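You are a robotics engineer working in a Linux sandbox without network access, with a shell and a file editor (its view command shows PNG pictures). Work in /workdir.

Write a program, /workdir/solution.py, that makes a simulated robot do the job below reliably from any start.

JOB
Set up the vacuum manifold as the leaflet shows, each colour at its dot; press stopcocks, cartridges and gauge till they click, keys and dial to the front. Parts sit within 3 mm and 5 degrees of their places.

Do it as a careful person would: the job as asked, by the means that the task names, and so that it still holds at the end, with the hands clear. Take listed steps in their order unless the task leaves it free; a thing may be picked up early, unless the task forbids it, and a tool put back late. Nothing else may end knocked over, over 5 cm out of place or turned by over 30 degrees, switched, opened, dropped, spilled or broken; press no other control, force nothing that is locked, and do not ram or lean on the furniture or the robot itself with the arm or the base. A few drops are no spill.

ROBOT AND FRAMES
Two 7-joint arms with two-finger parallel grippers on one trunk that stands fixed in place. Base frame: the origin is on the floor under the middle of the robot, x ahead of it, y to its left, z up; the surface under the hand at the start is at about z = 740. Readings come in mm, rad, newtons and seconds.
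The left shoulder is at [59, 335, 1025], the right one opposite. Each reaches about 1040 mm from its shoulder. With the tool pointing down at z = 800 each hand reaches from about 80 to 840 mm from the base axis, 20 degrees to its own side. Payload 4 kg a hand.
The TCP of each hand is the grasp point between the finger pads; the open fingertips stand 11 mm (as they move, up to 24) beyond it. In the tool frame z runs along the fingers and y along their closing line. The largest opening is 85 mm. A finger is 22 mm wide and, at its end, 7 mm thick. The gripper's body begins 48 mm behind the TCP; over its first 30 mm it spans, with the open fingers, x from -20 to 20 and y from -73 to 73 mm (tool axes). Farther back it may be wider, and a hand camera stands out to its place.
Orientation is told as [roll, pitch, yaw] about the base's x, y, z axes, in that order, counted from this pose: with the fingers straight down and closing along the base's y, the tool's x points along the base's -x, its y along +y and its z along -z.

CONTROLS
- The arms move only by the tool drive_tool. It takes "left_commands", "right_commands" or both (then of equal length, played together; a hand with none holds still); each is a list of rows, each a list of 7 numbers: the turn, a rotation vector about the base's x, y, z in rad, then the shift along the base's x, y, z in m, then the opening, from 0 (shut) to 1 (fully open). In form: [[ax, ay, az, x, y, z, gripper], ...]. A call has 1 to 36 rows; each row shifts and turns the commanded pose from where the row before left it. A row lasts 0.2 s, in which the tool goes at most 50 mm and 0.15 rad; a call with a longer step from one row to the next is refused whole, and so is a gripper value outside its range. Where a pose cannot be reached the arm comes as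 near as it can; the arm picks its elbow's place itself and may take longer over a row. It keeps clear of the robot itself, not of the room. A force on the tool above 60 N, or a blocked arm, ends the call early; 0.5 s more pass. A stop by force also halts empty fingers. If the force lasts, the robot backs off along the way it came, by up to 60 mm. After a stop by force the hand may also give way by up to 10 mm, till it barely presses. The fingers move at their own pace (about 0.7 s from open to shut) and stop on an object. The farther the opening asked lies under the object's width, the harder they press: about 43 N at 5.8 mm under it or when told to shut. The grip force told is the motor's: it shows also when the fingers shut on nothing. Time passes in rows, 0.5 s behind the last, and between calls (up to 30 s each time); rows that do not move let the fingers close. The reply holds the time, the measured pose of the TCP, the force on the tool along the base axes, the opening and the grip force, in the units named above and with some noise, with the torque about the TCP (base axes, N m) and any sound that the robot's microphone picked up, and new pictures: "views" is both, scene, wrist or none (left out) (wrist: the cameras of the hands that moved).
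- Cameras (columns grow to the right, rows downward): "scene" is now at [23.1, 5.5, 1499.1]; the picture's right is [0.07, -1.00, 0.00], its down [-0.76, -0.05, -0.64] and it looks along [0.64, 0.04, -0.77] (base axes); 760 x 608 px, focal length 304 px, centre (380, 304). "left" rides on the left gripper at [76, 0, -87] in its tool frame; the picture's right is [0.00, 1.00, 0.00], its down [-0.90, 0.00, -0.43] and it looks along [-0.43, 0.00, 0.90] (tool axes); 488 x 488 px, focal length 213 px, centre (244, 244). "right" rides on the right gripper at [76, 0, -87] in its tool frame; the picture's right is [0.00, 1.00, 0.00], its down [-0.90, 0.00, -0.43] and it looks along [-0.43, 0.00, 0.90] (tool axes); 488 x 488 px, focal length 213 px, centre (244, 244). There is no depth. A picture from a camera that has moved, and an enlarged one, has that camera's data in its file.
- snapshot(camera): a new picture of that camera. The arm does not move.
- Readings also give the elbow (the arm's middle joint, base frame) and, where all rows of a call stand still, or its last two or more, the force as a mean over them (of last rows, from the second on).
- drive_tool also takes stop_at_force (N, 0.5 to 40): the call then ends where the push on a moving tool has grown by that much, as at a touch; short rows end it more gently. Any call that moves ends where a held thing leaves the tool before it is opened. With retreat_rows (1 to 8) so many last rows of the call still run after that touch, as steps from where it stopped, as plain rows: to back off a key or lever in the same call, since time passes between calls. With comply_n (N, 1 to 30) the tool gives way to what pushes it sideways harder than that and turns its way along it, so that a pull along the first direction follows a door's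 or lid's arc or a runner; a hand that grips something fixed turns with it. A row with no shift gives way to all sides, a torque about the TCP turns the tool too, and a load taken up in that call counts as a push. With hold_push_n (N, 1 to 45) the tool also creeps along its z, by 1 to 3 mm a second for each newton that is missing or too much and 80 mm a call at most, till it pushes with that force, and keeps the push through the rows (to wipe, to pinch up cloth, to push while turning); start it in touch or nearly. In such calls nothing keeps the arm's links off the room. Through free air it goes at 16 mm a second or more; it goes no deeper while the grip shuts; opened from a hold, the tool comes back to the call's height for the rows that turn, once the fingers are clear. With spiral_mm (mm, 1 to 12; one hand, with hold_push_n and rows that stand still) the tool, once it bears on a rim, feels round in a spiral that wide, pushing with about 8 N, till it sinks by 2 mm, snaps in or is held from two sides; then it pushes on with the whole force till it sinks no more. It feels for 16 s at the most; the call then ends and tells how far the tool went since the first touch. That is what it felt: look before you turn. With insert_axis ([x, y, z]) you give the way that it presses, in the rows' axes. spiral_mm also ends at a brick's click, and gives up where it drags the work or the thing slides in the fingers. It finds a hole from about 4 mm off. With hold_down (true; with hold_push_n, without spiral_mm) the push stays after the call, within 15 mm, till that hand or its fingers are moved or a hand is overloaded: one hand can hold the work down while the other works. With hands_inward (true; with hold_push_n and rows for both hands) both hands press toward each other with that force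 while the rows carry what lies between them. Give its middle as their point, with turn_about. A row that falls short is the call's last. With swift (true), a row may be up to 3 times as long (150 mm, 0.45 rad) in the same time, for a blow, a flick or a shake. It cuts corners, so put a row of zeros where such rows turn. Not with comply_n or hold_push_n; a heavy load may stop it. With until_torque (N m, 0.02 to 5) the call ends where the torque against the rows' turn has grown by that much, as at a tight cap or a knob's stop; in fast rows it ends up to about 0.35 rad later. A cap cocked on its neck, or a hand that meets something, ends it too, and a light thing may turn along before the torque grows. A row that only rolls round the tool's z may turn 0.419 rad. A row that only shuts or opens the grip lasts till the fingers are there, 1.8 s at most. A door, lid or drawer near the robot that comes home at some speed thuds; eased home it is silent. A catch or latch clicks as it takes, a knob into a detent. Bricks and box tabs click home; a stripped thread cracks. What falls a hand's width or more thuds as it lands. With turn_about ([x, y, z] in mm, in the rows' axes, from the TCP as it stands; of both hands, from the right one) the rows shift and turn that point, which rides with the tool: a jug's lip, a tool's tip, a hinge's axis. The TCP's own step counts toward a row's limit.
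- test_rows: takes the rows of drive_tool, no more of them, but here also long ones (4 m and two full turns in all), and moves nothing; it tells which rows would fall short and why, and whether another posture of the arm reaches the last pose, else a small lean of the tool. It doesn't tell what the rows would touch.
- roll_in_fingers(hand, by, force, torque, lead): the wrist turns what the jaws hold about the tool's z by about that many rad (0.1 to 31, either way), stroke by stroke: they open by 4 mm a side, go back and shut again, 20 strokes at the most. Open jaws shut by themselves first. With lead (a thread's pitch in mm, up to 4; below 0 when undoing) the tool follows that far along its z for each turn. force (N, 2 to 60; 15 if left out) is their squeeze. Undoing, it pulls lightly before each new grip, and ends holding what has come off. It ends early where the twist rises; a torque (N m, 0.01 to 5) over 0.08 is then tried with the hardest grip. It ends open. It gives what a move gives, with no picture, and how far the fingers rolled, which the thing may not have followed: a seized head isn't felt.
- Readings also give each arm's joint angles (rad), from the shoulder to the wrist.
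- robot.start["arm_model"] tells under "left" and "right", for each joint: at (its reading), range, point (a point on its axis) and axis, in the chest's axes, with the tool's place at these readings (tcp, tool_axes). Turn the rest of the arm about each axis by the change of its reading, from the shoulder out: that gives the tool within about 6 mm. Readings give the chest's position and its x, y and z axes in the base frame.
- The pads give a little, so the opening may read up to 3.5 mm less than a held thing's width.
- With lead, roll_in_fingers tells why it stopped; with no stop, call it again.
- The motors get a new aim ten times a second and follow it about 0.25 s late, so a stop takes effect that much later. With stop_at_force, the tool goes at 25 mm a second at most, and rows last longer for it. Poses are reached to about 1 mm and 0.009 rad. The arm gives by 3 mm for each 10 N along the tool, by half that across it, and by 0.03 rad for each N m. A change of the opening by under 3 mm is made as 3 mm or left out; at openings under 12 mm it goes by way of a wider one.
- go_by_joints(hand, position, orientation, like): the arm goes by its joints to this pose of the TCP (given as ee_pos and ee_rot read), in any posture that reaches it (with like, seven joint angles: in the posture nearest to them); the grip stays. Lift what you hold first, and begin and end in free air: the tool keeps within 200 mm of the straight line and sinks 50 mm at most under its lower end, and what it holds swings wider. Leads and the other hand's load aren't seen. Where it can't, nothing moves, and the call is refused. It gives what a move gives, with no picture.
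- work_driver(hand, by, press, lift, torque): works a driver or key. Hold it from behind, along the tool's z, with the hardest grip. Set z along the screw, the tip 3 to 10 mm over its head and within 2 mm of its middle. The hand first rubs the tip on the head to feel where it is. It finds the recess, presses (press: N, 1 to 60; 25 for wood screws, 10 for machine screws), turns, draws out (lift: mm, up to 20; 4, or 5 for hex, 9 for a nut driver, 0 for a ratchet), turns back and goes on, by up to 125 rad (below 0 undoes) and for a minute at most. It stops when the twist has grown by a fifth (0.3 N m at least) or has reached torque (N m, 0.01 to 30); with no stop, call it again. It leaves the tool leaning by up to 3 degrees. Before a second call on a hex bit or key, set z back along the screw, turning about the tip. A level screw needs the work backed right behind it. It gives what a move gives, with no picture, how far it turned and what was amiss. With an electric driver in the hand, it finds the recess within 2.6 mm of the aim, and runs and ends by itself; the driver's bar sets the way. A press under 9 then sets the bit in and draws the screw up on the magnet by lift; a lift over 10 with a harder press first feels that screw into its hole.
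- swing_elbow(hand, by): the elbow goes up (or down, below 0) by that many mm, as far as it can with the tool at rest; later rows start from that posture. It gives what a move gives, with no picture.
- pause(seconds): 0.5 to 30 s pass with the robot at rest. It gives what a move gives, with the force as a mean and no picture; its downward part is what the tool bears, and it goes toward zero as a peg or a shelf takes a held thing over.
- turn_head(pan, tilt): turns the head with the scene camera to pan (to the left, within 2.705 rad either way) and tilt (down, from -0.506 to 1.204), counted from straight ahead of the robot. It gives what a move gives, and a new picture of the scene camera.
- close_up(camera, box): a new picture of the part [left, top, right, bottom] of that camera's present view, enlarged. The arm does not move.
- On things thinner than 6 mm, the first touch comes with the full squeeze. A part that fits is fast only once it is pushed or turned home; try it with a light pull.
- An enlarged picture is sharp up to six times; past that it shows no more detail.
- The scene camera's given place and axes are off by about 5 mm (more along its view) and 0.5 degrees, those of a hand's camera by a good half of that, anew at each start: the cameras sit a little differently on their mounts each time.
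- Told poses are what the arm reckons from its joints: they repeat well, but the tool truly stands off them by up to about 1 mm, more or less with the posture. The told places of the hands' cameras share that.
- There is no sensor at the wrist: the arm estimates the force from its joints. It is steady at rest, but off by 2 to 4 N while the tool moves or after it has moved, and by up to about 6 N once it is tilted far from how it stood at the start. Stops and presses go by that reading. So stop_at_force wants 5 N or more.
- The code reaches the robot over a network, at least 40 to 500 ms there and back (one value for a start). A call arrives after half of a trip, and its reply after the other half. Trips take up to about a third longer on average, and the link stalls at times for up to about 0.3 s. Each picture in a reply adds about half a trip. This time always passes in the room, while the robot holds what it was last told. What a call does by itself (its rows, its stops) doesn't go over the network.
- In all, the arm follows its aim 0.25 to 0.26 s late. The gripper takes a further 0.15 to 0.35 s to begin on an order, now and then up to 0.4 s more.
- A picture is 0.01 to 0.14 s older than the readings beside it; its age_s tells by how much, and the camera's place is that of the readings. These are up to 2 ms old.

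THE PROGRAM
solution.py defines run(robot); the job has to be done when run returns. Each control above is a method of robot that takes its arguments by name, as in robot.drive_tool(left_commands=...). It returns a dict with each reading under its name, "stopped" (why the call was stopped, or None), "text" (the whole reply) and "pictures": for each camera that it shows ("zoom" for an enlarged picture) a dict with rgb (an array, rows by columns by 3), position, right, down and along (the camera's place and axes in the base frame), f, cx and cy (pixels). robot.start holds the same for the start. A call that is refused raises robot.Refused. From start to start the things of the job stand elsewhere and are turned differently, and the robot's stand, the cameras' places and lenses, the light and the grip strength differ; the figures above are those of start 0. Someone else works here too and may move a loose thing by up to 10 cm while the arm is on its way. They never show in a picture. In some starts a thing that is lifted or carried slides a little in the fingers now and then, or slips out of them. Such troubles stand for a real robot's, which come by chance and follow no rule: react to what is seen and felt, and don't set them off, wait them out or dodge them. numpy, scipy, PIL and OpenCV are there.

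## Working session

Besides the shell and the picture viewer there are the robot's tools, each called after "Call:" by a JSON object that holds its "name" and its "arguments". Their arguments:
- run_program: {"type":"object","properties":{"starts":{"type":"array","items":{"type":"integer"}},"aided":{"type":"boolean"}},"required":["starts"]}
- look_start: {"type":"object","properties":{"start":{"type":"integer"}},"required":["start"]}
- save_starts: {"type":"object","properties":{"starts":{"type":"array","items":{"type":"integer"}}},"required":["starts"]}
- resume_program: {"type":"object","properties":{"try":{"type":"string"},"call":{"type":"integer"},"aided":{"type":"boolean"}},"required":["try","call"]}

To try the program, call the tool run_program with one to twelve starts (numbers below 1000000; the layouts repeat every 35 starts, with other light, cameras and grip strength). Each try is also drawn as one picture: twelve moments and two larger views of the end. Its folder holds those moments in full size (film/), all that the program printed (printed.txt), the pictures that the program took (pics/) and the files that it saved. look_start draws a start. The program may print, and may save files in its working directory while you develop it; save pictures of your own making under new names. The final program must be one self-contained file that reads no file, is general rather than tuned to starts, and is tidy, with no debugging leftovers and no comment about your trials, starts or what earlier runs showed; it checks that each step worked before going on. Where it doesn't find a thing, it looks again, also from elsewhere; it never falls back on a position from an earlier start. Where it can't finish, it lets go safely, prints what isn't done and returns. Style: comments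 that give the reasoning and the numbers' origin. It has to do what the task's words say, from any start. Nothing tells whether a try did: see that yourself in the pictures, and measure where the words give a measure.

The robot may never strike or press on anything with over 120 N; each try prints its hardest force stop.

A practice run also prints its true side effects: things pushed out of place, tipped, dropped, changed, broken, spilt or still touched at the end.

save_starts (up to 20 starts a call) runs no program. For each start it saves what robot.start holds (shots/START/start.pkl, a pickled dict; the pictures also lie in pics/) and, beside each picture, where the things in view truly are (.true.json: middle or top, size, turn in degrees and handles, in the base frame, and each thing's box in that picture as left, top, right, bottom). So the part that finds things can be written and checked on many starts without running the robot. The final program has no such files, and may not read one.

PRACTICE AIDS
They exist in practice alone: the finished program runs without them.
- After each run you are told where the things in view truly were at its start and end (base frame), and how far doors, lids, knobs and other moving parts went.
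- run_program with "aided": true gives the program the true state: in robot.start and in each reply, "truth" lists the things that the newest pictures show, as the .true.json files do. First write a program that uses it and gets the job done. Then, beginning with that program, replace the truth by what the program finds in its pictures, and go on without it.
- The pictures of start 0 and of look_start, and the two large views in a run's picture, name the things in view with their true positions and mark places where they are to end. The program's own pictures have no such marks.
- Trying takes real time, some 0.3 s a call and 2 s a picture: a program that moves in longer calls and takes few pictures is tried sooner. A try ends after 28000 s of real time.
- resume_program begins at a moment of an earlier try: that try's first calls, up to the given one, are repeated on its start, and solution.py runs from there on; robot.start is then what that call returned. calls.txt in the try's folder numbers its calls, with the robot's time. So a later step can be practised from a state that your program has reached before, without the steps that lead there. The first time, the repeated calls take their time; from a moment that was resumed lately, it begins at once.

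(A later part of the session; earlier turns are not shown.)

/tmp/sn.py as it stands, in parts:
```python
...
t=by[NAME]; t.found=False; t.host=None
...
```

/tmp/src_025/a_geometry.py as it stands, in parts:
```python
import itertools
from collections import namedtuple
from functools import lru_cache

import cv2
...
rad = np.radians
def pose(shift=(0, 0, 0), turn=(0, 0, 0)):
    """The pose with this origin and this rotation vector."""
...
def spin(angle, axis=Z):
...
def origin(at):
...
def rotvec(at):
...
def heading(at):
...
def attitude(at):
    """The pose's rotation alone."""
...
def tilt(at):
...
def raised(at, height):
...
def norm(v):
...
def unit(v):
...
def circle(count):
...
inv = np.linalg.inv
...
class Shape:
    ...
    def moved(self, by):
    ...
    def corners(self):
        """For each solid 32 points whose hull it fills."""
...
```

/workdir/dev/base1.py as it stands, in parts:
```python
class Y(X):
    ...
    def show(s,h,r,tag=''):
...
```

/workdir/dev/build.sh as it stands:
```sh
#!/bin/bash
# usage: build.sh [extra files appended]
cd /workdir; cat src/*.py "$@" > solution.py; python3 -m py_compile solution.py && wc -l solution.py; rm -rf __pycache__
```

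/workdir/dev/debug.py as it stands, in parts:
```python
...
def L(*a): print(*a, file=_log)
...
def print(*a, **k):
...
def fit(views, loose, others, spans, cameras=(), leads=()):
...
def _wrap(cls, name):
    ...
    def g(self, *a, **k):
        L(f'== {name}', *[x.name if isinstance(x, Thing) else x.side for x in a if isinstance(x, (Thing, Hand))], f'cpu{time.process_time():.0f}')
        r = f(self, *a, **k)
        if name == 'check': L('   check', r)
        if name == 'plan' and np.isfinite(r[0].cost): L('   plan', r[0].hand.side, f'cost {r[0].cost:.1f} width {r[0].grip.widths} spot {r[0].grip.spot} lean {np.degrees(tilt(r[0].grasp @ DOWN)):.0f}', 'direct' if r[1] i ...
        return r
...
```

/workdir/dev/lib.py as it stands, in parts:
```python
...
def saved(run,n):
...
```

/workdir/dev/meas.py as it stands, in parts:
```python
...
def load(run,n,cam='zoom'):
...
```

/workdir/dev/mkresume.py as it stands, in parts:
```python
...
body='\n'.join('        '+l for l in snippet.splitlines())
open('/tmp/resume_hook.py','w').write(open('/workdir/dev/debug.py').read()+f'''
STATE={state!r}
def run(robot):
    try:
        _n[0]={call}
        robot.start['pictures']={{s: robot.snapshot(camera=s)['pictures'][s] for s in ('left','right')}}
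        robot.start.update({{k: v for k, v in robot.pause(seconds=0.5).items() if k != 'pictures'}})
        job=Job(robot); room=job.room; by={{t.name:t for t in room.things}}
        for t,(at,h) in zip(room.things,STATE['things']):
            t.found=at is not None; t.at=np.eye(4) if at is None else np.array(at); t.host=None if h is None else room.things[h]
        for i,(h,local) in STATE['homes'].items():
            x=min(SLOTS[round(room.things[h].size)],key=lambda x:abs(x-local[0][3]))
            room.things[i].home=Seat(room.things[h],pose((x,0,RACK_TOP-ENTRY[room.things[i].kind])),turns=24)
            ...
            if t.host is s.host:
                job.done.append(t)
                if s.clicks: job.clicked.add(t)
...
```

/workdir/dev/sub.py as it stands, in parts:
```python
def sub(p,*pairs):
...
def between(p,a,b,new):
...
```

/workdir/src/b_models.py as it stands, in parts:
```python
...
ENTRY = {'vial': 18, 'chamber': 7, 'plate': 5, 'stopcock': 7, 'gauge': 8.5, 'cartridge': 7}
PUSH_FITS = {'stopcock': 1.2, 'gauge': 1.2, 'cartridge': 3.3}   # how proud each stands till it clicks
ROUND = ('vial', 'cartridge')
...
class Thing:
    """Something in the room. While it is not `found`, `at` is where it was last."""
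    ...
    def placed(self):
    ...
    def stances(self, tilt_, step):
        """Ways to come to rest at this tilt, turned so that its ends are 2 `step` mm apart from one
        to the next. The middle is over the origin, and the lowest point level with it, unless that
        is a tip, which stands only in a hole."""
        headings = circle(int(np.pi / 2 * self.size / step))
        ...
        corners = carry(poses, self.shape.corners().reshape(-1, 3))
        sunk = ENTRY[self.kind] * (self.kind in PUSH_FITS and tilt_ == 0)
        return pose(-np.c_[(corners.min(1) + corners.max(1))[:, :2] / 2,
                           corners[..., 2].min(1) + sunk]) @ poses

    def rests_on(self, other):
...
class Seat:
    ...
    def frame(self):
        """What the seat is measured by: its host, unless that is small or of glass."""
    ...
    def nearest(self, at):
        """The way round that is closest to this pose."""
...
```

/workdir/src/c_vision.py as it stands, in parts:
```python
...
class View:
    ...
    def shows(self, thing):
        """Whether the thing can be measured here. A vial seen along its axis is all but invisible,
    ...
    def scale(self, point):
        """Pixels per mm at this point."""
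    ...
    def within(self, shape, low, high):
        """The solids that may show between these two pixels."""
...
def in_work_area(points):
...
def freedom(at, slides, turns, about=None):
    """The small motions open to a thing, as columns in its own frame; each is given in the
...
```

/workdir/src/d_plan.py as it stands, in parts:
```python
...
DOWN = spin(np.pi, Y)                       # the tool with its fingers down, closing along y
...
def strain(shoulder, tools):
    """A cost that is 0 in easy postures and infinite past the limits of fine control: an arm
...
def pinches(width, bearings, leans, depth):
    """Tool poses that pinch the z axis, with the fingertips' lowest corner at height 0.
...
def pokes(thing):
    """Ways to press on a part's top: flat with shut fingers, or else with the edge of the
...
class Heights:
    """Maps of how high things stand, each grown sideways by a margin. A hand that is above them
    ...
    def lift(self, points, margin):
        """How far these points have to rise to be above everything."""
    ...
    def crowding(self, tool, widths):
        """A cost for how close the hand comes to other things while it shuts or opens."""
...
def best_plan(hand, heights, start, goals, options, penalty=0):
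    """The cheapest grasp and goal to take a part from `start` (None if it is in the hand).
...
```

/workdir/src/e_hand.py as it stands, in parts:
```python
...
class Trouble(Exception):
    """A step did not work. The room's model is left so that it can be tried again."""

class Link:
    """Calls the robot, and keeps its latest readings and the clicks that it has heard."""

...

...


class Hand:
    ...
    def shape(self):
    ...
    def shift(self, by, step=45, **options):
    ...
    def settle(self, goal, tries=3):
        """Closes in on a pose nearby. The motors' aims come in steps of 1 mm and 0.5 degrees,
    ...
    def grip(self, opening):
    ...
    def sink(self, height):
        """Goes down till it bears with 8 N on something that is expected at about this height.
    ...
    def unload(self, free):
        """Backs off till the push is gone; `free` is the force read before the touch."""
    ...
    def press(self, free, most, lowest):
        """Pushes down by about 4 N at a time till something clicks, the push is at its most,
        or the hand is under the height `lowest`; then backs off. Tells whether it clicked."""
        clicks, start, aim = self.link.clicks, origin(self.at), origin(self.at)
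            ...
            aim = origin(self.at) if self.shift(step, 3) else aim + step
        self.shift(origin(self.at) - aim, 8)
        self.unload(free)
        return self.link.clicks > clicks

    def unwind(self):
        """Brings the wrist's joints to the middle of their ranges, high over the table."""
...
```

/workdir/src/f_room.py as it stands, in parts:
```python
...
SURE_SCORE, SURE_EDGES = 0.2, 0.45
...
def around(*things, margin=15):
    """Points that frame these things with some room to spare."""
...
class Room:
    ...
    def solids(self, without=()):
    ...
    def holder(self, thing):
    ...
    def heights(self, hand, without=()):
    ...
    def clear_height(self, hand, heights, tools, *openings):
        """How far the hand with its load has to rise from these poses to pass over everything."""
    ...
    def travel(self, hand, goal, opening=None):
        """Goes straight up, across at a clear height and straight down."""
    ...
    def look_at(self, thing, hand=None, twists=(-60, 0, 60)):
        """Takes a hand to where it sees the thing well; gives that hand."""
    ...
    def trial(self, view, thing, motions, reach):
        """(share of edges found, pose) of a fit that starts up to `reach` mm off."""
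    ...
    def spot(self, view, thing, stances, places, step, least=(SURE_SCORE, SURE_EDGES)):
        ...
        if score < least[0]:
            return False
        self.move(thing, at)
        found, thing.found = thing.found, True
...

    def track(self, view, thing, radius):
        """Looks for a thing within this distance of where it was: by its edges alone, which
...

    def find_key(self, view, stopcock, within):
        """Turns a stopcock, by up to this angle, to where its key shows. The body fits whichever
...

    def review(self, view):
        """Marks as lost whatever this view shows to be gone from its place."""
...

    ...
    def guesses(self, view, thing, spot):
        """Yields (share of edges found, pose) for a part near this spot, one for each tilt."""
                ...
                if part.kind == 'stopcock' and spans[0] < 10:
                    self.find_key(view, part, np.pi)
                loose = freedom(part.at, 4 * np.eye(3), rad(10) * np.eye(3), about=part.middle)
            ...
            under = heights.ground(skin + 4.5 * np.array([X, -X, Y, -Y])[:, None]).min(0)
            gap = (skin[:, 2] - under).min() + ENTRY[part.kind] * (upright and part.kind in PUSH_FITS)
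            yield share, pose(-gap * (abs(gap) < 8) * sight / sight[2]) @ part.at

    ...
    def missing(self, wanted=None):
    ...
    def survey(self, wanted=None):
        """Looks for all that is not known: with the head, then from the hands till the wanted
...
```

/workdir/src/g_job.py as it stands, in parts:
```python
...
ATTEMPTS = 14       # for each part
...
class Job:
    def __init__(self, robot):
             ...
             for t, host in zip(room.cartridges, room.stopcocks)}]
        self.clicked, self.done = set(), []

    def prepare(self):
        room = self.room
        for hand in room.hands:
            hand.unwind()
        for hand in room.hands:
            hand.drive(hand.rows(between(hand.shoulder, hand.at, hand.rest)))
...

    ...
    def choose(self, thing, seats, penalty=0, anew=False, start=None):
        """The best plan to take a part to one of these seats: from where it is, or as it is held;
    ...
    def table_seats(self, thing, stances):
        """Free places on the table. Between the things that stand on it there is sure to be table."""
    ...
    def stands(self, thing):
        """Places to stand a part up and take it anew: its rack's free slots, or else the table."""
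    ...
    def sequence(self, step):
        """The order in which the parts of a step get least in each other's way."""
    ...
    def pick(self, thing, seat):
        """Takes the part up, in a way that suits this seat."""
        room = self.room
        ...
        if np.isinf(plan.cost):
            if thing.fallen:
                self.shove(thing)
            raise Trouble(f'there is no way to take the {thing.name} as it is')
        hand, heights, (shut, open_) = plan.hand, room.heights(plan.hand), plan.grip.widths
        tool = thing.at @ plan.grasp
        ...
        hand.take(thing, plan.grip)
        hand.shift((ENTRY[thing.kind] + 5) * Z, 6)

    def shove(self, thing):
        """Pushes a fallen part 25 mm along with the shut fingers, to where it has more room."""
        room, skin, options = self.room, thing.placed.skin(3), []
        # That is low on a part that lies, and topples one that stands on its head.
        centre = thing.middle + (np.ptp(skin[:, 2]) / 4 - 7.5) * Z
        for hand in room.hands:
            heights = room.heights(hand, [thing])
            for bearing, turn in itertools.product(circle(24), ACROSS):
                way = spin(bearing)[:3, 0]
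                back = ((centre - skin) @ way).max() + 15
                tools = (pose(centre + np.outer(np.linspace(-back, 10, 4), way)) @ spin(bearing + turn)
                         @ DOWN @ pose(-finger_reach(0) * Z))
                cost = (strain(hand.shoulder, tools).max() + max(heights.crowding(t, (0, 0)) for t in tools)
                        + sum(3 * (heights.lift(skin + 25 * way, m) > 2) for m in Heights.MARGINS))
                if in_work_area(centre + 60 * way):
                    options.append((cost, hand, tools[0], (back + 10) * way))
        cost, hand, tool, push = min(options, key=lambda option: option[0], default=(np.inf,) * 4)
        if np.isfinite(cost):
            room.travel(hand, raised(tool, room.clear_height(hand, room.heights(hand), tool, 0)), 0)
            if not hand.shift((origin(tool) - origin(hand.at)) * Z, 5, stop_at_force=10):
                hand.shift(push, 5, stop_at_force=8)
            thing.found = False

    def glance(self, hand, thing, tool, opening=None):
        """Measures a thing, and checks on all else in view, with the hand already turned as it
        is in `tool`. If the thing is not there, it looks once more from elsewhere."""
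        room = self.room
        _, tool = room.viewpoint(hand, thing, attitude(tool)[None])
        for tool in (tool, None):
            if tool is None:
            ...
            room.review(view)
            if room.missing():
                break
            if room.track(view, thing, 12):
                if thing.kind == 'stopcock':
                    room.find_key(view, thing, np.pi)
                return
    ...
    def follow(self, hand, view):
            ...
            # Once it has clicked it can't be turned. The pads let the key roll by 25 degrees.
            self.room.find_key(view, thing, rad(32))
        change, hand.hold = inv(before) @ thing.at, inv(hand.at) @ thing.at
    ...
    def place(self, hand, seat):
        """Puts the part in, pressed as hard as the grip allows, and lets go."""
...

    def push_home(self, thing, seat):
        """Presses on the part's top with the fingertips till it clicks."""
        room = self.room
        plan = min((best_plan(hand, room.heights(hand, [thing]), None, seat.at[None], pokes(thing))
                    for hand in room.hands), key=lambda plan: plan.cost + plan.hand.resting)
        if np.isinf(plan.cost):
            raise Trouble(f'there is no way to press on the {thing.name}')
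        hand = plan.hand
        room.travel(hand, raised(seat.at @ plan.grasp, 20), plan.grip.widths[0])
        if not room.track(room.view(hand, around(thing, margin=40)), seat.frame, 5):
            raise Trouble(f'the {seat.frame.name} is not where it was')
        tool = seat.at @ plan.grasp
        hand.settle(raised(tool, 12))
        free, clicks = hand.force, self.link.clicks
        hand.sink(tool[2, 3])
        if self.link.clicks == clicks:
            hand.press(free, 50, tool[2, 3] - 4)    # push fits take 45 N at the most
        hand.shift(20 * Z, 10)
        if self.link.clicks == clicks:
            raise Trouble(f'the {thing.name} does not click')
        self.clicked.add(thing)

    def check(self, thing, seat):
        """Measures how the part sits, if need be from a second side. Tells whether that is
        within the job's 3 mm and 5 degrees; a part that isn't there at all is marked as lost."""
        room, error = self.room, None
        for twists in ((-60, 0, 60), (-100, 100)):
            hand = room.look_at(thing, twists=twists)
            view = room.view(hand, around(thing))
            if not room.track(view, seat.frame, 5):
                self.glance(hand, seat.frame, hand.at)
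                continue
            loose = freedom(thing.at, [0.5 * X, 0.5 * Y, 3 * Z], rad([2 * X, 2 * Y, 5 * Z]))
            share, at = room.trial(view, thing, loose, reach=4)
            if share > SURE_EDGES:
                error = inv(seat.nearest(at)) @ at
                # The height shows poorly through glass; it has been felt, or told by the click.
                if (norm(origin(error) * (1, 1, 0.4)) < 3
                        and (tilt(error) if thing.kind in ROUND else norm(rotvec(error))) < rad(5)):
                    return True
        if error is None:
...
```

```bash
cd /workdir; grep -c "check True" runs/02[2-5]*/log.txt; grep -B6 "check False" runs/02[2-5]*/log.txt | grep -v "fit key" | cut -c1-230 | grep -E "check|fit" | head -30; for f in runs/02[2-5]*/printed.txt; do echo $f; sort $f | uniq -c | head -8; done
```

```text
runs/022_start0/log.txt:0
runs/022_start1/log.txt:0
runs/022_start2/log.txt:0
runs/022_start3/log.txt:0
runs/023_start17/log.txt:0
runs/023_start3/log.txt:0
runs/023_start4/log.txt:0
runs/023_start7/log.txt:0
runs/023_start8/log.txt:0
runs/023_start9/log.txt:0
runs/025_start8/log.txt:19
runs/022_start0/printed.txt
      1 black stopcock [-0.7 -0.4 -0.6] [-1.5 -0.2 -1.2] 1.9
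      1 black vial [-0.2  0.   0.2] [-0.1 -0.4  0. ] 0.4
      1 blue vial [-0.4  0.2  0.2] [-0.2  0.2 -0. ] 0.3
      1 chamber [ 0.1 -0.2 -0.2] [ 0.3 -0.5  0.2] 0.6
      1 gave up on the yellow stopcock
      1 green stopcock [ 0.2 -0.2  0.1] [-0.4  0.2  2. ] 2.1
      1 green stopcock pushed True
      1 green vial [-0.5  0.2  1.3] [ 0.2 -0.2 -0. ] 0.3
runs/022_start1/printed.txt
      1 black cartridge [-0.3 -0.4  0.5] [ 0.8 -0.1  0.1] 0.8
      1 black stopcock [ 0.2  0.3 -0.8] [-0.9 -0.2 -0.3] 0.9
      1 black vial [-0.2  0.9  1.1] [-0.2  0.4 -0.2] 0.4
      1 blue cartridge [ 0.3 -0.3  0. ] [0.8 2.6 0.1] 2.7
      1 blue cartridge pushed True
      1 blue stopcock [ 0.  -0.3 -0. ] [0.6 0.1 1.3] 1.4
      1 blue vial [-0.6  0.2  0.2] [-0.1  0.4 -0.1] 0.4
      1 chamber [ 0.3 -0.1  0.9] [ 0.3 -0.  -0. ] 0.3
runs/022_start2/printed.txt
      1 black stopcock [ 0.  -0.7 -0.9] [ 0.4  0.3 -0.8] 1.0
      1 black vial [-0.2  0.1  0.1] [ 0.1 -0.5 -0. ] 0.5
      1 blue vial [-0.   0.3  0.6] [-0.  -0.5 -0. ] 0.5
      1 chamber [-1.   0.1  1.1] [ 0.  -0.6 -0.1] 0.6
      1 gave up on the yellow stopcock
      1 green stopcock [ 0.1 -0.3  0.1] [-0.2 -0.1  1.9] 1.9
      1 green vial [-0.6 -0.2  0.5] [ 0.2 -0.5  0. ] 0.6
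      1 plate [-0.  -0.2  0. ] [ 1.3 -0.3 -0.4] 1.4
runs/022_start3/printed.txt
      1 the cameras do not agree on where the base is
runs/023_start17/printed.txt
      1 not found: red cartridge, yellow cartridge, green cartridge, blue cartridge, black cartridge
runs/023_start3/printed.txt
      1 black cartridge [ 0. -0.  0.] [0. 0. 0.] 0.0
      1 black cartridge pushed False
      1 black stopcock [-0.6  0.3 -1. ] [-0.9 -0.8 -0.7] 1.3
      1 black vial [-0.3  0.9  0.7] [ 0.1  0.3 -5.7] 0.4
      1 blue stopcock [-0.3  0.1 -0.2] [-0.4 -0.5 -0.7] 0.9
      1 blue vial [0.9 0.5 1.6] [ 0.2 -0.  -0.1] 0.2
      1 chamber [-0.1 -0.1  2.5] [ 0.6  0.5 -0. ] 0.7
      1 gauge [ 0.1  0.  -1.1] [ 0.7 -0.7 -0.3] 1.0
runs/023_start4/printed.txt
      1 black stopcock [ 0.3 -0.3 -0.3] [0.9 0.2 1.2] 1.5
      1 black vial [-0.3  0.2  1.7] [-0.2 -0.3  0. ] 0.3
      1 blue vial [ 0.7 -1.   1.2] [ 0.  -0.3 -2. ] 0.3
      1 chamber [1.  0.9 2.6] [ 1.5 -0.5 -0.3] 1.6
      1 gave up on the blue stopcock
      1 green stopcock [-0.4  0.1 -0.9] [-0.5 -0.9 -0.4] 1.1
      1 green vial [-0.2  0.2  1.3] [0.2 0.1 0.1] 0.2
      1 plate [ 0.6  0.4 -0. ] [-1.  -0.   0.1] 1.0
runs/023_start7/printed.txt
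      1 black cartridge [-0.5  0.2  0.3] [0.5 0.  0.1] 0.5
      1 black cartridge pushed True
      1 black stopcock [ 0.3 -0.2  0.1] [ 0.4  0.1 -1.4] 1.4
      1 black vial [ 0.1 -0.3  0.7] [0.2 0.  0. ] 0.2
      1 blue cartridge [0.1 0.4 0.5] [ 0.7 -0.4  0.1] 0.8
      1 blue stopcock [0.3 0.  0.4] [ 0.3 -0.   1.2] 1.2
      1 blue vial [-0.1 -0.3  0.8] [0. 0. 0.] 0.1
      1 chamber [-0.5  0.1  0.7] [ 0.1 -0.1 -0.1] 0.1
runs/023_start8/printed.txt
      1 black vial [0.5 0.4 0.9] [-0.   0.4  0. ] 0.4
      1 blue vial [-0.9  0.4  0.8] [-0.3 -0.2  0.4] 0.4
      1 chamber [-0.8  0.3  3.4] [ 0.1 -0.9 -0.2] 0.9
      1 gave up on the red stopcock
      1 green vial [-1.2 -1.  -3.8] [-1.1 -2.2 -2.9] 2.4
      2 not found: red stopcock
      1 plate [-1.1  0.5 -0.1] [-0.9 -1.4  0.7] 1.8
      1 red vial [-0.1  0.6  1.4] [-0.1  0.6  5.3] 0.6
runs/023_start9/printed.txt
      1 black cartridge [-0.2  0.3  0.8] [ 0.5 -2.3 -0.1] 2.4
      1 black cartridge pushed True
      1 black stopcock [ 0.2  0.4 -0.5] [-1.1  0.4 -0.1] 1.2
      1 black vial [0.1 0.4 1. ] [-0. -0. -0.] 0.1
      1 blue cartridge [0. 0. 0.] [0. 0. 0.] 0.0
      1 blue cartridge pushed False
      1 blue stopcock [-0.1 -0.7 -0.5] [0.2 0.2 1.7] 1.7
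      1 blue vial [ 0.6 -0.2  0.2] [-0.3  0.3  0. ] 0.4
runs/025_start8/printed.txt
```

```bash
cd /workdir; cat dev/sub.py; cat > /tmp/e.py <<'E'
exec(open('/workdir/dev/sub.py').read())
between('src/f_room.py','    def find_key(','    def review(','''    def find_key(self, view, stopcock, at, within):
        """This pose of a stopcock, turned by up to `within` to where its key shows. The body fits
        whichever way the small key points, so the key is fitted alone, from starts 8 degrees apart."""
        others = view.within(self.solids([stopcock]) + stopcock.shape[:-2].moved(at), 0, view.size)
        span = int(np.clip(1.3 * view.scale(origin(at)), 3, 30))
        best = SURE_EDGES, 0
        for start in np.arange(-within, within + 0.01, rad(8)):
            key = Thing('key', stopcock.shape[-2:], at=at @ spin(start))
            share = fit([view], {key: freedom(key.at, 0.4 * np.eye(3), [rad(4) * key.at[:3, 2]])},
                        others, (span, 3))[key]
            turn = heading(inv(at) @ key.at)
            best = max(best, (share - 0.15 * min(abs(turn) / rad(6), 1), turn))    # ties stay put
        return at @ spin(best[1])

''')
sub('src/f_room.py',"self.find_key(view, part, np.pi)","part.at = self.find_key(view, thing, part.at, np.pi)")
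sub('src/g_job.py',"room.find_key(view, thing, np.pi)","thing.at = room.find_key(view, thing, thing.at, np.pi)",
"self.room.find_key(view, thing, rad(32))","thing.at = self.room.find_key(view, thing, thing.at, rad(32))",
"        self.clicked, self.done = set(), []\n","        self.clicked, self.done = set(), set()\n",
'''        for hand in room.hands:
            hand.unwind()
''','''        for hand in room.hands:
            hand.unwind()       # the last joint starts near one end of its range
''')
s=open('src/g_job.py').read()
i=s.index('    def push_home(')
s=s[:i]+'''    def push_home(self, thing, seat):
        """Presses on the part's top with the fingertips till it clicks."""
        room = self.room
        plan = min((best_plan(hand, room.heights(hand, [thing]), None, seat.at[None], pokes(thing))
                    for hand in room.hands), key=lambda plan: plan.cost + plan.hand.resting)
        if np.isinf(plan.cost):
            raise Trouble(f'there is no way to press on the {thing.name}')
        hand = plan.hand
        room.travel(hand, raised(seat.at @ plan.grasp, 20), plan.grip.widths[0])
        if not room.track(room.view(hand, around(thing, margin=40)), seat.frame, 5):
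            raise Trouble(f'the {seat.frame.name} is not where it was')
        tool = seat.at @ plan.grasp
        hand.settle(raised(tool, 12))
        free, clicks = hand.force, self.link.clicks
        hand.sink(tool[2, 3])
        if self.link.clicks == clicks:
            hand.press(free, 50, tool[2, 3] - 4)    # push fits take 45 N at the most
        hand.shift(20 * Z, 10)
        if self.link.clicks > clicks:
            self.clicked.add(thing)

    # ---- checking

    def check(self, thing, seat):
        """Measures how the part sits, if need be from a second side. Gives its error as a share
        of the job's 3 mm and 5 degrees, and its pose; the error is infinite if it doesn't show."""
        room, best = self.room, (np.inf, None)
        for twists in ((-60, 0, 60), (-100, 100)):
            hand = room.look_at(thing, twists=twists)
            view = room.view(hand, around(thing))
            if not room.track(view, seat.frame, 5):
                self.glance(hand, seat.frame, hand.at)
                continue
            loose = freedom(thing.at, [0.5 * X, 0.5 * Y, 3 * Z], rad([2 * X, 2 * Y, 5 * Z]))
            share, at = room.trial(view, thing, loose, reach=4)
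            if share > SURE_EDGES:
                if thing.kind == 'stopcock':
                    at = room.find_key(view, thing, at, rad(32))
                miss = inv(seat.nearest(at)) @ at
                angle = tilt(miss) if thing.kind in ROUND else norm(rotvec(miss))
                # The height shows poorly through glass; it has been felt, or told by the click.
                error = max(norm(origin(miss) * (1, 1, 0.4)) / 3, angle / rad(5))
                if error < best[0]:
                    best = error, at
            if best[0] < 1:
                break
        return best

    def secure(self, thing, seat):
        """Makes sure that a part which has been put in sits right and fast. One that doesn't is
        left marked as loose, to be put in anew, unless it has clicked and can't be moved."""
        error, at = self.check(thing, seat)
        for _ in range(2):
            facing = at is not None and (thing.kind in ROUND or abs(heading(inv(seat.at) @ at)) < rad(4))
            if seat.clicks and facing and thing not in self.clicked:
                self.push_home(thing, seat)
                error, at = self.check(thing, seat)
        if thing in self.clicked or (error < 1 and not seat.clicks):
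            return error < 1
        thing.host, thing.found, thing.at = None, at is not None, thing.at if at is None else at
        raise Trouble(f'the {thing.name} does not sit right')

    # ---- the whole

    def install(self, thing, seat):
        """Gets a part into its place, starting from wherever each mishap leaves it. Tells whether
        it is seen to sit right."""
        room, misses = self.room, 0
        for _ in range(ATTEMPTS):
            try:
                if room.missing():
                    room.survey()
                if thing.host is not seat.host:
                    if not room.holder(thing):
                        misses = 0
                        self.pick(thing, seat)
                    # After two misses the part is set down and taken anew, to get a better hold.
                    plan, bound = self.plan(thing, seat, doubt=50 * (misses > 1))
                    misses += 1
                    self.place(plan.hand, bound)
                if thing.host is seat.host:
                    return self.secure(thing, seat)
            except Trouble as trouble:
                print(trouble)
        raise Trouble(f'gave up on the {thing.name}')

    def work(self):
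        self.prepare()
        for step in self.steps:
            for thing in self.sequence(step):
                if self.install(thing, step[thing]):
                    self.done.add(thing)
        # The plate only lies on the chamber, and all the pressing was done on it.
        plate = self.room.plate
        if self.check(plate, self.steps[2][plate])[0] > 1:
            self.done.discard(plate)

    def set_down(self, hand):
        """Stands what the hand holds in its rack, or else lowers it onto the table as it is held."""
        thing = hand.load
        as_held = raised(attitude(thing.at), thing.at[2, 3] - thing.placed.corners()[..., 2].min())
        for seats in (self.stands(thing), self.table_seats(thing, spin(circle(8)) @ as_held)):
            with carrying_on():
                plan = self.choose(thing, seats) if seats and hand.load else None
                if plan and np.isfinite(plan.cost):
                    self.place(hand, seats[plan.goal if len(seats) > 1 else 0])

    def wind_up(self):
        """Frees the hands and clears them away, and tells what isn't done."""
        for hand in self.room.hands:
            if hand.load:
                self.set_down(hand)
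        for hand in self.room.hands:
            with carrying_on():
                self.room.travel(hand, hand.rest)
        left = [thing.name for step in self.steps for thing in step if thing not in self.done]
        print('not done: ' + ', '.join(left) if left else 'the manifold is set up')


def run(robot):
    job = Job(robot)
    with carrying_on():
        job.work()
    job.wind_up()
'''
s=s.replace('''            try:
                if room.missing():''','''            with carrying_on():
                if room.missing():''').replace('''                    return self.secure(thing, seat)
            except Trouble as trouble:
                print(trouble)
''','''                    return self.secure(thing, seat)
''')
open('src/g_job.py','w').write(s)
sub('src/e_hand.py','''class Link:''','''@contextmanager
def carrying_on():
    """Tells of a trouble and goes on after the block."""
    try:
        yield
    except Trouble as trouble:
        print(trouble)


class Link:''','''        self.shift(origin(self.at) - aim, 8)
        self.unload(free)
        return self.link.clicks > clicks
''','''        self.shift(origin(self.at) - aim, 8)
        self.unload(free)
''','''then backs off. Tells whether it clicked."""''','''then backs off."""''')
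sub('src/a_geometry.py','from collections import namedtuple\n','from collections import namedtuple\nfrom contextlib import contextmanager\n')
sub('dev/debug.py',"if name == 'check': L('   check', r)","if name == 'check': L('   check', round(r[0], 2))")
sub('dev/mkresume.py',"job.done.append(t)","job.done.add(t)")
sub('dev/tplan.py',"job.done.append(t)","job.done.add(t)")
E
python3 /tmp/e.py; sed -n 20,60p dev/sub.py; grep -n "def between" -A8 dev/sub.py; sed -n '/def find_key/,/def review/p' src/f_room.py | tail -5
```

```text
def sub(p,*pairs):
    p='/workdir/'+(p if '/' in p else 'src/'+p); s=open(p).read()
    for a,b in zip(pairs[::2],pairs[1::2]):
        assert s.count(a)==1,(p,a,s.count(a)); s=s.replace(a,b)
    open(p,'w').write(s)
def between(p,a,b,new):
    "replace from the start of a up to the start of b"
    p='/workdir/'+(p if '/' in p else 'src/'+p); s=open(p).read()
    assert s.count(a)==1,(p,a,s.count(a)); i=s.index(a); j=s.index(b,i+1) if b else len(s)
    open(p,'w').write(s[:i]+new+s[j:])
6:def between(p,a,b,new):
7-    "replace from the start of a up to the start of b"
8-    p='/workdir/'+(p if '/' in p else 'src/'+p); s=open(p).read()
9-    assert s.count(a)==1,(p,a,s.count(a)); i=s.index(a); j=s.index(b,i+1) if b else len(s)
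10-    open(p,'w').write(s[:i]+new+s[j:])
            turn = heading(inv(at) @ key.at)
            best = max(best, (share - 0.15 * min(abs(turn) / rad(6), 1), turn))    # ties stay put
        return at @ spin(best[1])

    def review(self, view):
```

```bash
cd /workdir; cat > dev/drops.py <<'E'

# ---- development: lets parts go on purpose, to try the recovery
_pick = Job.pick
_drops = []
def _dropping(self, thing, seat):
    _pick(self, thing, seat)
    if not _drops:
        rng = np.random.default_rng(int(abs(self.link.robot.start['left_ee_pos'][0]) * 10))
        room = self.room
        _drops.extend([rng, {group[rng.integers(len(group))] for group in DROP_GROUPS(room)}])
        print('drops', [t.name for t in _drops[1]])
    rng, chosen = _drops
    if thing in chosen:
        chosen.discard(thing)
        hand = self.room.holder(thing)
        way = unit((origin(seat.at) - origin(thing.at)) * (1, 1, 0)) * rng.uniform(20, 110)
        tools = pose(np.outer(np.linspace(0, 1, 6), way)) @ hand.at
        hand.shift(max(self.room.clear_height(hand, self.room.heights(hand), tools).max(), 0) * Z + rng.uniform(0, 25) * Z)
        hand.shift(way)
        hand.load, thing.found = None, False
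        hand.grip(hand.width + 12); hand.grip(hand.opening)
        raise Trouble(f'DROPPED the {thing.name}')
Job.pick = _dropping
E
echo 'DROP_GROUPS = lambda room: (room.vials, room.stopcocks, [room.gauge], room.cartridges)' > /tmp/g.py; dev/build.sh dev/debug.py dev/drops.py /tmp/g.py
```

```text
2127 solution.py
```

Call:
{"name": "run_program", "arguments": {"starts": [1], "aided": true}}

```text
start 1: the program ran to its end; ended at 176 s after 60 calls; force stops 0; side effects: none; picture: runs/033_start1/film.png
truly, at the start (base frame, mm): manifold base middle [438.0, 102.0, 759.0], turned 2.0 degrees; red catch vial middle [709.0, 159.0, 766.0], turned -130.0 degrees; yellow catch vial middle [755.0, 98.0, 766.0], turned -12.0 degrees; green catch vial middle [580.0, 246.0, 766.0], turned -110.0 degrees; blue catch vial middle [562.0, -40.0, 766.0], turned 173.0 degrees; black catch vial middle [624.0, 112.0, 766.0], turned 109.0 degrees; glass chamber middle [529.0, 348.0, 775.0], turned -170.0 degrees; manifold top plate middle [528.0, 532.0, 754.0], turned -159.0 degrees; red luer stopcock middle [458.0, -134.0, 765.0], turned -112.0 degrees; red silica cartridge middle [649.0, -266.0, 780.0], turned -92.0 degrees; yellow luer stopcock middle [427.0, -212.0, 765.0], turned -112.0 degrees; yellow silica cartridge middle [653.0, -182.0, 780.0], turned -92.0 degrees; green luer stopcock middle [474.0, -95.0, 765.0], turned -112.0 degrees; green silica cartridge middle [655.0, -140.0, 780.0], turned -92.0 degrees; blue luer stopcock middle [411.0, -251.0, 765.0], turned -112.0 degrees; blue silica cartridge middle [656.0, -98.0, 780.0], turned -92.0 degrees
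truly, at the end (base frame, mm): manifold base middle [438.0, 102.0, 759.0], turned 2.0 degrees; red catch vial middle [594.0, 116.0, 749.0], turned -39.0 degrees; yellow catch vial middle [755.0, 98.0, 766.0], turned -12.0 degrees; green catch vial middle [580.0, 246.0, 766.0], turned -110.0 degrees; blue catch vial middle [562.0, -40.0, 766.0], turned 173.0 degrees; black catch vial middle [624.0, 112.0, 766.0], turned 109.0 degrees; glass chamber middle [529.0, 348.0, 775.0], turned -170.0 degrees; manifold top plate middle [528.0, 532.0, 754.0], turned -159.0 degrees; red luer stopcock middle [458.0, -134.0, 765.0], turned -112.0 degrees; red silica cartridge middle [649.0, -266.0, 780.0], turned -92.0 degrees; yellow luer stopcock middle [427.0, -212.0, 765.0], turned -112.0 degrees; yellow silica cartridge middle [653.0, -182.0, 780.0], turned -92.0 degrees; green luer stopcock middle [474.0, -95.0, 765.0], turned -112.0 degrees; green silica cartridge middle [655.0, -140.0, 780.0], turned -92.0 degrees; blue luer stopcock middle [411.0, -251.0, 765.0], turned -112.0 degrees; blue silica cartridge middle [656.0, -98.0, 780.0], turned -92.0 degrees
drops ['red vial', 'yellow stopcock', 'yellow cartridge', 'gauge']
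DROPPED the red vial
there is no way to take the red vial as it is
there is no way to take the red vial as it is
there is no way to take the red vial as it is
there is no way to take the red vial as it is
there is no way to take the red vial as it is
there is no way to take the red vial as it is
there is no way to take the red vial as it is
there is no way to take the red vial as it is
there is no way to take the red vial as it is
there is no way to take the red vial as it is
there is no way to take the red vial as it is
there is no way to take the red vial as it is
there is no way to take the red vial as it is
gave up on the red vial
not done: red vial, yellow vial, green vial, blue vial, black vial, chamber, plate, red stopcock, yellow stopcock, green stopcock, blue stopcock, black stopcock, gauge, red cartridge, yellow cartridge, green cartridge, blue cartridge, black cartridge
```

```bash
cd /workdir; n=$(grep -n "DROPPED" runs/033_start1/log.txt | head -1 | cut -d: -f1); grep -v "fit key" runs/033_start1/log.txt | sed -n "$((n-5)),$((n+48))p" | cut -c1-220; ls runs/033_start1/ov | tail -4
```

```text
>>> drops ['red vial', 'yellow stopcock', 'yellow cartridge', 'gauge']
46 t139 l drive 2 [ 0.   0.  58.1] at [708.4, 162.4, 875.4] F [-0.4, -0.1, -0.3] w 17.2 47.0
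47 t141 l drive 2 [-87.2 -14.1   0. ] at [621.9, 148.2, 875.3] F [-0.3, 0.5, 0.1] w 17.2 46.5
48 t143 l drive 1 [0. 0. 0.] at [621.9, 148.4, 875.1] F [-0.7, 1.3, 0.4] w 29.2 0.0
49 t144 l drive 1 [0. 0. 0.] at [621.9, 148.2, 875.2] F [-0.6, 0.9, 0.4] w 29.2 0.0
>>> DROPPED the red vial
== survey cpu41
50 t149 l drive 23 [-241.9  411.8  124.8] at [379.4, 559.8, 1001.0] F [-0.5, -0.6, 0.4] w 29.2 0.1 q [-0.34, 0.253, 0.365, 1.728, -0.098, 1.18, 0.124]
51 close_up {'camera': 'scene', 'box': [95, 140, 285, 292]}
52 close_up {'camera': 'scene', 'box': [285, 140, 475, 292]}
53 close_up {'camera': 'scene', 'box': [475, 140, 665, 292]}
54 close_up {'camera': 'scene', 'box': [95, 292, 285, 444]}
55 close_up {'camera': 'scene', 'box': [285, 292, 475, 444]}
56 close_up {'camera': 'scene', 'box': [475, 292, 665, 444]}
== find_fallen red vial cpu42
   search red vial 22113 0.76 [612.4 134.5 748.9]
57 t160 r drive 22 [ 124.7  395.7 -191.7] at [544.2, 66.1, 809.6] F [1.6, 0.3, 2.4] w 85.2 0.0 q [0.583, 0.829, -0.175, 1.454, 0.216, 0.618, 0.899]
58 close_up {'camera': 'right', 'box': [210, 115, 372, 277]}
   search red vial 349 0.53 [580.  110.1 740. ]
   fit red vial q0.18 d [-4.   2.7  0.9] [ 1.4  4.1 -0.1] at [576.  112.8 740.9] -80.2 | err [-16.2  -3.9  17.9] yaw 0 tilt 4/90
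   fit red vial q0.23 d [-0.  -0.2  1.3] [-0.9 -0.2  0. ] at [575.9 112.6 742.2] -80.2 | err [-16.3  -3.6  19.1] yaw 0 tilt 4/90
   fit red vial q0.26 d [ 1.1 -0.2 -1.1] [-0.2 -0.7 -0.2] at [577.1 112.4 741.1] -80.3 | err [-15.5  -3.7  18. ] yaw 0 tilt 3/90
   search red vial 349 0.62 [598.4 131.5 747.6]
   fit red vial q0.53 d [6.8 3.3 5.4] [ 10.5 -16.1   1. ] at [605.2 134.8 753.1] -111.3 | err [-6.5  0.4  9.2] yaw 0 tilt 79/90
   fit red vial q0.92 d [ 3.9  2.1 -3.1] [10.4 -4.   4. ] at [609.2 136.9 750. ] -90.0 | err [-1.4  0.9  1.4] yaw 0 tilt 89/90
   fit red vial q0.91 d [ 0.3  0.4 -0.6] [ 1.  -0.9  0.9] at [609.4 137.3 749.4] -9.4 | err [-0.8  1.   0.2] yaw 0 tilt 90/90
   search red vial 349 0.82 [610.8 135.  748.9]
   fit red vial q0.92 d [-1.   1.9 -0.1] [4.1 4.8 4.1] at [609.8 137.  748.8] 141.3 | err [-0.6  0.8 -0.1] yaw 0 tilt 90/90
   fit red vial q0.93 d [-0.2  0.2  0.7] [2.4 1.9 0.4] at [609.6 137.2 749.5] 137.5 | err [-0.8  1.   0.3] yaw 0 tilt 91/90
   fit red vial q0.90 d [ 0.1 -0.1 -0.1] [ -8.8 -10.7   0. ] at [609.6 137.1 749.4] -33.7 | err [-0.6  0.9  0.2] yaw 0 tilt 90/90
   search red vial 349 0.73 [595.4 143.7 773.6]
   fit red vial q0.38 d [ 8.1 -3.1 -7.8] [ -9.6   4.2 -14.2] at [603.6 140.6 765.8] 58.9 | err [-3.   3.6  8.1] yaw 0 tilt 110/90
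   fit red vial q0.92 d [  5.9  -3.2 -15.8] [-19.3   4.2  -8.8] at [609.5 137.4 750. ] -29.0 | err [-0.6  1.   0.4] yaw 0 tilt 91/90
   fit red vial q0.82 d [ 0.  -0.1 -0.4] [10.  12.9 -0.1] at [609.5 137.3 749.6] 134.6 | err [-0.7  1.1  0.1] yaw 0 tilt 91/90
   search red vial 349 0.48 [588.  110.1 792. ]
   fit red vial q0.15 d [-4.6  1.1  5.5] [-1.6 -2.4 -0.6] at [583.4 111.2 797.5] 6.1 | err [-9.5 -5.5 22.5] yaw 0 tilt 177/90
   fit red vial q0.23 d [-6.  -0.8  7.4] [ 2.3 -4.3 -2.8] at [577.4 110.4 804.9] 3.1 | err [-13.6  -5.4  30.1] yaw 0 tilt 173/90
   fit red vial q0.26 d [-1.2 -2.  -1.6] [ 2.8 -2.5  0.3] at [576.1 108.4 803.3] 3.0 | err [-13.7  -6.1  28.7] yaw 0 tilt 170/90
== pick red vial cpu45
== plan red vial cpu45
== shove red vial cpu45
>>> there is no way to take the red vial as it is
== pick red vial cpu45
== plan red vial cpu45
== shove red vial cpu46
>>> there is no way to take the red vial as it is
== pick red vial cpu46
== plan red vial cpu46
== shove red vial cpu46
>>> there is no way to take the red vial as it is
== pick red vial cpu47
== plan red vial cpu47
== shove red vial cpu47
>>> there is no way to take the red vial as it is
056.jpg
056.pkl
058.jpg
058.pkl
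```

View /workdir/runs/033_start1/ov/058.jpg

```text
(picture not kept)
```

```bash
cd /workdir; cat > /tmp/e.py <<'E'
exec(open('/workdir/dev/sub.py').read())
between('g_job.py','    def shove(','    def glance(','''    def shove(self, thing):
        """Pushes a fallen part 25 mm along with the shut fingers, to where it has more room."""
        room, skin, options = self.room, thing.placed.skin(3), []
        # That is low on a part that lies, and topples one that stands on its head.
        centre = thing.middle + (np.ptp(skin[:, 2]) / 4 - 7.5) * Z
        tips = pinches(0, circle(12), rad([0, -25, 25]), 0)
        for hand in room.hands:
            heights, beside = room.heights(hand, [thing]), room.heights(hand)
            for way, gap in itertools.product(spin(circle(24))[:, :3, 0], (13, 18)):
                start = pose(centre - (((centre - skin) @ way).max() + gap) * way)
                tight = sum(3 * (heights.lift(skin + 25 * way, margin) > 2) for margin in Heights.MARGINS)
                costs = tight + strain(hand.shoulder, start @ tips)
                if in_work_area(centre + 60 * way):
                    options += [(cost, hand, heights, beside, start @ tip, (gap + 15) * way)
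                                for cost, tip in zip(costs, tips)]
        best = np.inf, None, None, None
        for cost, hand, heights, beside, tool, push in sorted(options, key=lambda option: option[0]):
            if cost < best[0] and np.isfinite(beside.crowding(tool, (0, 0))):
                cost += max(heights.crowding(pose(share * push) @ tool, (0, 0)) for share in (0, 0.5, 1))
                best = min(best, (cost, hand, tool, push), key=lambda option: option[0])
        _, hand, tool, push = best
        if not hand:
            raise Trouble(f'there is no way to get at the {thing.name}')
        room.travel(hand, raised(tool, room.clear_height(hand, room.heights(hand), tool, 0)), 0)
        if not hand.shift((origin(tool) - origin(hand.at)) * Z, 5, stop_at_force=10):
            hand.shift(push, 3, stop_at_force=8)
        thing.found = False

''')
sub('g_job.py','''        """Takes the part up, in a way that suits this seat."""''','''        """Takes the part up, in a way that suits this seat. Tells whether there is such a way."""''',
'''            if thing.fallen:
                self.shove(thing)
            raise Trouble(f'there is no way to take the {thing.name} as it is')
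''','''            return False
''','''        hand.shift((ENTRY[thing.kind] + 5) * Z, 6)

''','''        hand.shift((ENTRY[thing.kind] + 5) * Z, 6)
        return True

''')
between('g_job.py','    def install(','        # The plate only lies','''    def install(self, thing, seat, may_wait=False):
        """Gets a part into its place, starting from wherever each mishap leaves it."""
        room, misses = self.room, 0
        for _ in range(ATTEMPTS):
            with carrying_on():
                if room.missing():
                    room.survey()
                if thing.host is not seat.host and not room.holder(thing):
                    misses = 0
                    if not self.pick(thing, seat):
                        if may_wait:
                            return
                        if thing.host or not thing.small:
                            break
                        self.shove(thing)
                if room.holder(thing):
                    # After two misses the part is set down and taken anew, to get a better hold.
                    plan, bound = self.plan(thing, seat, doubt=50 * (misses > 1))
                    misses += 1
                    self.place(plan.hand, bound)
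                if thing.host is seat.host:
                    if self.secure(thing, seat):
                        self.done.add(thing)
                    return
        raise Trouble(f'gave up on the {thing.name}')

    def work(self):
        self.prepare()
        for step in self.steps:
            # A part that can't be got at waits till the others of its step are out of its way.
            for thing in self.sequence(step):
                self.install(thing, step[thing], may_wait=True)
            for thing, seat in step.items():
                if thing.host is not seat.host:
                    self.install(thing, seat)
''')
sub('b_models.py','''        to the next. The middle is over the origin, and the lowest point level with it, unless that
        is a tip, which stands only in a hole."""''','''        to the next. The middle is over the origin, and the lowest point level with it or sunk."""''',
'''        sunk = ENTRY[self.kind] * (self.kind in PUSH_FITS and tilt_ == 0)
        return pose(-np.c_[(corners.min(1) + corners.max(1))[:, :2] / 2,
                           corners[..., 2].min(1) + sunk]) @ poses
''','''        poses = pose(-np.c_[(corners.min(1) + corners.max(1))[:, :2] / 2, corners[..., 2].min(1)]) @ poses
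        return np.vstack([raised(poses, -depth) for depth in self.depths(tilt_ == 0)])

    def depths(self, upright):
        """How far it may be sunk into what it rests on: a tip stands only in a hole."""
        if not upright or not self.small:
            return [0]
        return [ENTRY[self.kind]] + [0] * (self.kind not in PUSH_FITS)
''')
sub('f_room.py','''            gap = (skin[:, 2] - under).min() + ENTRY[part.kind] * (upright and part.kind in PUSH_FITS)
''','''            gap = min((skin[:, 2] - under).min() + part.depths(upright), key=abs)
''')
sub('dev/drops.py',"    _pick(self, thing, seat)\n","    if not _pick(self, thing, seat): return False\n","        raise Trouble(f'DROPPED the {thing.name}')\n","        raise Trouble(f'DROPPED the {thing.name}')\n    return True\n")
E
python3 /tmp/e.py; cat > /tmp/t.py <<'E'
import sys,time; sys.path.insert(0,'/workdir/dev')
from lib import *
import pickle
class Rb: Refused=Exception; start=pickle.load(open('/workdir/shots/0/start.pkl','rb'))
view,room=saved('033',58)
job=Job(Rb); job.room=room
t=room.by['red vial']
g=max(room.guesses(view,t,np.array([594,116,749.])),key=lambda g:g[0]); t.at=g[1]; t.found=True; print(g[0],t.middle)
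def trav(hand,goal,opening=None): print(hand.side,origin(goal),np.degrees(tilt(goal@DOWN))); raise Trouble('stop')
room.travel=trav
t0=time.time()
with carrying_on(): job.shove(t)
print(time.time()-t0)
E
python3 /tmp/t.py
```

```text
0.9205080469075533 [593.26 116.92 749.23]
right [592.99 160.77 815.43] 24.99999999999999
stop
0.6604328155517578
```

```bash
cd /workdir; dev/build.sh dev/debug.py dev/drops.py /tmp/g.py
```

```text
2145 solution.py
```

Call:
{"name": "run_program", "arguments": {"starts": [1], "aided": true}}

```text
start 1: the program ran to its end; ended at 1429 s after 581 calls; force stops 0; side effects: none; picture: runs/034_start1/film.png
truly, at the start (base frame, mm): manifold base middle [438.0, 102.0, 759.0], turned 2.0 degrees; red catch vial middle [709.0, 159.0, 766.0], turned -130.0 degrees; yellow catch vial middle [755.0, 98.0, 766.0], turned -12.0 degrees; green catch vial middle [580.0, 246.0, 766.0], turned -110.0 degrees; blue catch vial middle [562.0, -40.0, 766.0], turned 173.0 degrees; black catch vial middle [624.0, 112.0, 766.0], turned 109.0 degrees; glass chamber middle [529.0, 348.0, 775.0], turned -170.0 degrees; manifold top plate middle [528.0, 532.0, 754.0], turned -159.0 degrees; red luer stopcock middle [458.0, -134.0, 765.0], turned -112.0 degrees; red silica cartridge middle [649.0, -266.0, 780.0], turned -92.0 degrees; yellow luer stopcock middle [427.0, -212.0, 765.0], turned -112.0 degrees; yellow silica cartridge middle [653.0, -182.0, 780.0], turned -92.0 degrees; green luer stopcock middle [474.0, -95.0, 765.0], turned -112.0 degrees; green silica cartridge middle [655.0, -140.0, 780.0], turned -92.0 degrees; blue luer stopcock middle [411.0, -251.0, 765.0], turned -112.0 degrees; blue silica cartridge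 middle [656.0, -98.0, 780.0], turned -92.0 degrees
truly, at the end (base frame, mm): manifold base middle [438.0, 102.0, 759.0], turned 2.0 degrees; glass chamber middle [429.0, 102.0, 789.0], turned -178.0 degrees; manifold top plate middle [428.0, 103.0, 833.0], turned 2.0 degrees; red luer stopcock middle [341.0, 95.0, 854.0], turned 1.0 degrees; red silica cartridge middle [649.0, -266.0, 780.0], turned -92.0 degrees; yellow luer stopcock middle [254.0, -87.0, 745.0], turned -154.0 degrees; yellow silica cartridge middle [653.0, -182.0, 780.0], turned -92.0 degrees; green luer stopcock middle [409.0, 97.0, 854.0], turned 2.0 degrees; green silica cartridge middle [655.0, -140.0, 780.0], turned -92.0 degrees; blue luer stopcock middle [412.0, -248.0, 765.0], turned -112.0 degrees; blue silica cartridge middle [656.0, -98.0, 780.0], turned -92.0 degrees; black luer stopcock middle [443.0, -170.0, 765.0], turned -112.0 degrees; black silica cartridge middle [651.0, -224.0, 780.0], turned -92.0 degrees; vacuum gauge middle [401.0, -290.0, 780.0], turned -112.0 degrees; stopcock block middle [442.0, -186.0, 748.0], turned -112.0 degrees; cartridge block middle [653.0, -182.0, 748.0], turned -92.0 degrees
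drops ['yellow stopcock', 'yellow cartridge', 'red vial', 'gauge']
DROPPED the red vial
DROPPED the yellow stopcock
not found: yellow stopcock
moved: yellow stopcock
not found: yellow stopcock
not found: yellow stopcock
not found: yellow stopcock
not found: yellow stopcock
not found: yellow stopcock
not found: yellow stopcock
not found: yellow stopcock
not found: yellow stopcock
not found: yellow stopcock
not found: yellow stopcock
not found: yellow stopcock
gave up on the yellow stopcock
not done: yellow stopcock, blue stopcock, black stopcock, gauge, red cartridge, yellow cartridge, green cartridge, blue cartridge, black cartridge
```

```bash
cd /workdir; L=runs/034_start1/log.txt; n=$(grep -n "install red vial" $L | tail -1 | cut -d: -f1); grep -v "fit key" $L | grep -n -E "^== (install|plan|pick|shove|survey|enter|find_fallen)|plan (left|right)|>>>|check [0-9i]" | sed -n 1,200p | cut -c1-150 | awk 'NR>=1' | grep -v "== plan" | sed -n '3,14p;34,52p;72,100p'
```

```text
104:== install red vial cpu42
105:== pick red vial cpu42
107:   plan left cost 0.4 width (18, 26) spot (0, 0, 28) lean 8 direct
112:   plan left cost 0.4 width (18, 26) spot (0, 0, 28) lean 8 direct
124:>>> drops ['yellow stopcock', 'yellow cartridge', 'red vial', 'gauge']
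129:>>> DROPPED the red vial
130:== survey cpu42
138:== find_fallen red vial cpu44
162:== pick red vial cpu47
164:   plan left cost 0.5 width (18, 26) spot (0, 0, 28) lean 8 direct
169:   plan left cost 0.5 width (18, 26) spot (0, 0, 28) lean 8 direct
179:   plan left cost 0.0 width (18, 26) spot (0, 0, 28) lean 7 direct
318:   plan left cost 0.0 width (18, 26) spot (0, 0, 28) lean 0 direct
331:   plan left cost 0.0 width (18, 26) spot (0, 0, 28) lean 0 direct
347:== enter left cpu54
358:   check 0.24
359:== install blue vial cpu54
360:== pick blue vial cpu54
362:   plan right cost 0.0 width (18, 26) spot (0, 0, 28) lean 0 direct
368:   plan right cost 0.0 width (18, 26) spot (0, 0, 28) lean 0 direct
379:   plan right cost 0.4 width (18, 26) spot (0, 0, 28) lean 0 direct
399:== enter right cpu56
410:   check 0.18
411:== install chamber cpu57
412:== pick chamber cpu57
414:   plan left cost 0.0 width (58, 66) spot (0, 0, 45) lean 0 direct
420:   plan left cost 0.0 width (58, 66) spot (0, 0, 45) lean 0 direct
428:   plan left cost 0.0 width (58, 66) spot (0, 0, 45) lean 0 direct
444:== enter left cpu58
457:   check 0.1
458:== install plate cpu59
627:   check 0.14
628:== install yellow stopcock cpu73
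629:== pick yellow stopcock cpu73
631:   plan right cost 4.7 width (13.6, 18.5) spot (0, 0, 12) lean 0 direct
636:   plan right cost 4.6 width (13.6, 18.5) spot (0, 0, 12) lean 0 direct
654:>>> DROPPED the yellow stopcock
655:== survey cpu74
663:== find_fallen yellow stopcock cpu76
684:== find_fallen yellow stopcock cpu80
705:== find_fallen yellow stopcock cpu82
711:== find_fallen yellow stopcock cpu83
716:== find_fallen yellow stopcock cpu84
720:== find_fallen yellow stopcock cpu85
724:== find_fallen yellow stopcock cpu86
728:== find_fallen yellow stopcock cpu88
730:>>> not found: yellow stopcock
731:== survey cpu88
739:== find_fallen yellow stopcock cpu89
751:== pick yellow stopcock cpu92
753:   plan right cost 9.0 width (13.6, 21) spot (0, 0, 25.8) lean 38 relay [479. -97. 748.] tilt 0
757:>>> moved: yellow stopcock
758:== survey cpu93
766:== find_fallen yellow stopcock cpu94
770:== find_fallen yellow stopcock cpu96
774:== find_fallen yellow stopcock cpu97
779:== find_fallen yellow stopcock cpu98
783:== find_fallen yellow stopcock cpu99
787:== find_fallen yellow stopcock cpu100
791:== find_fallen yellow stopcock cpu102
```

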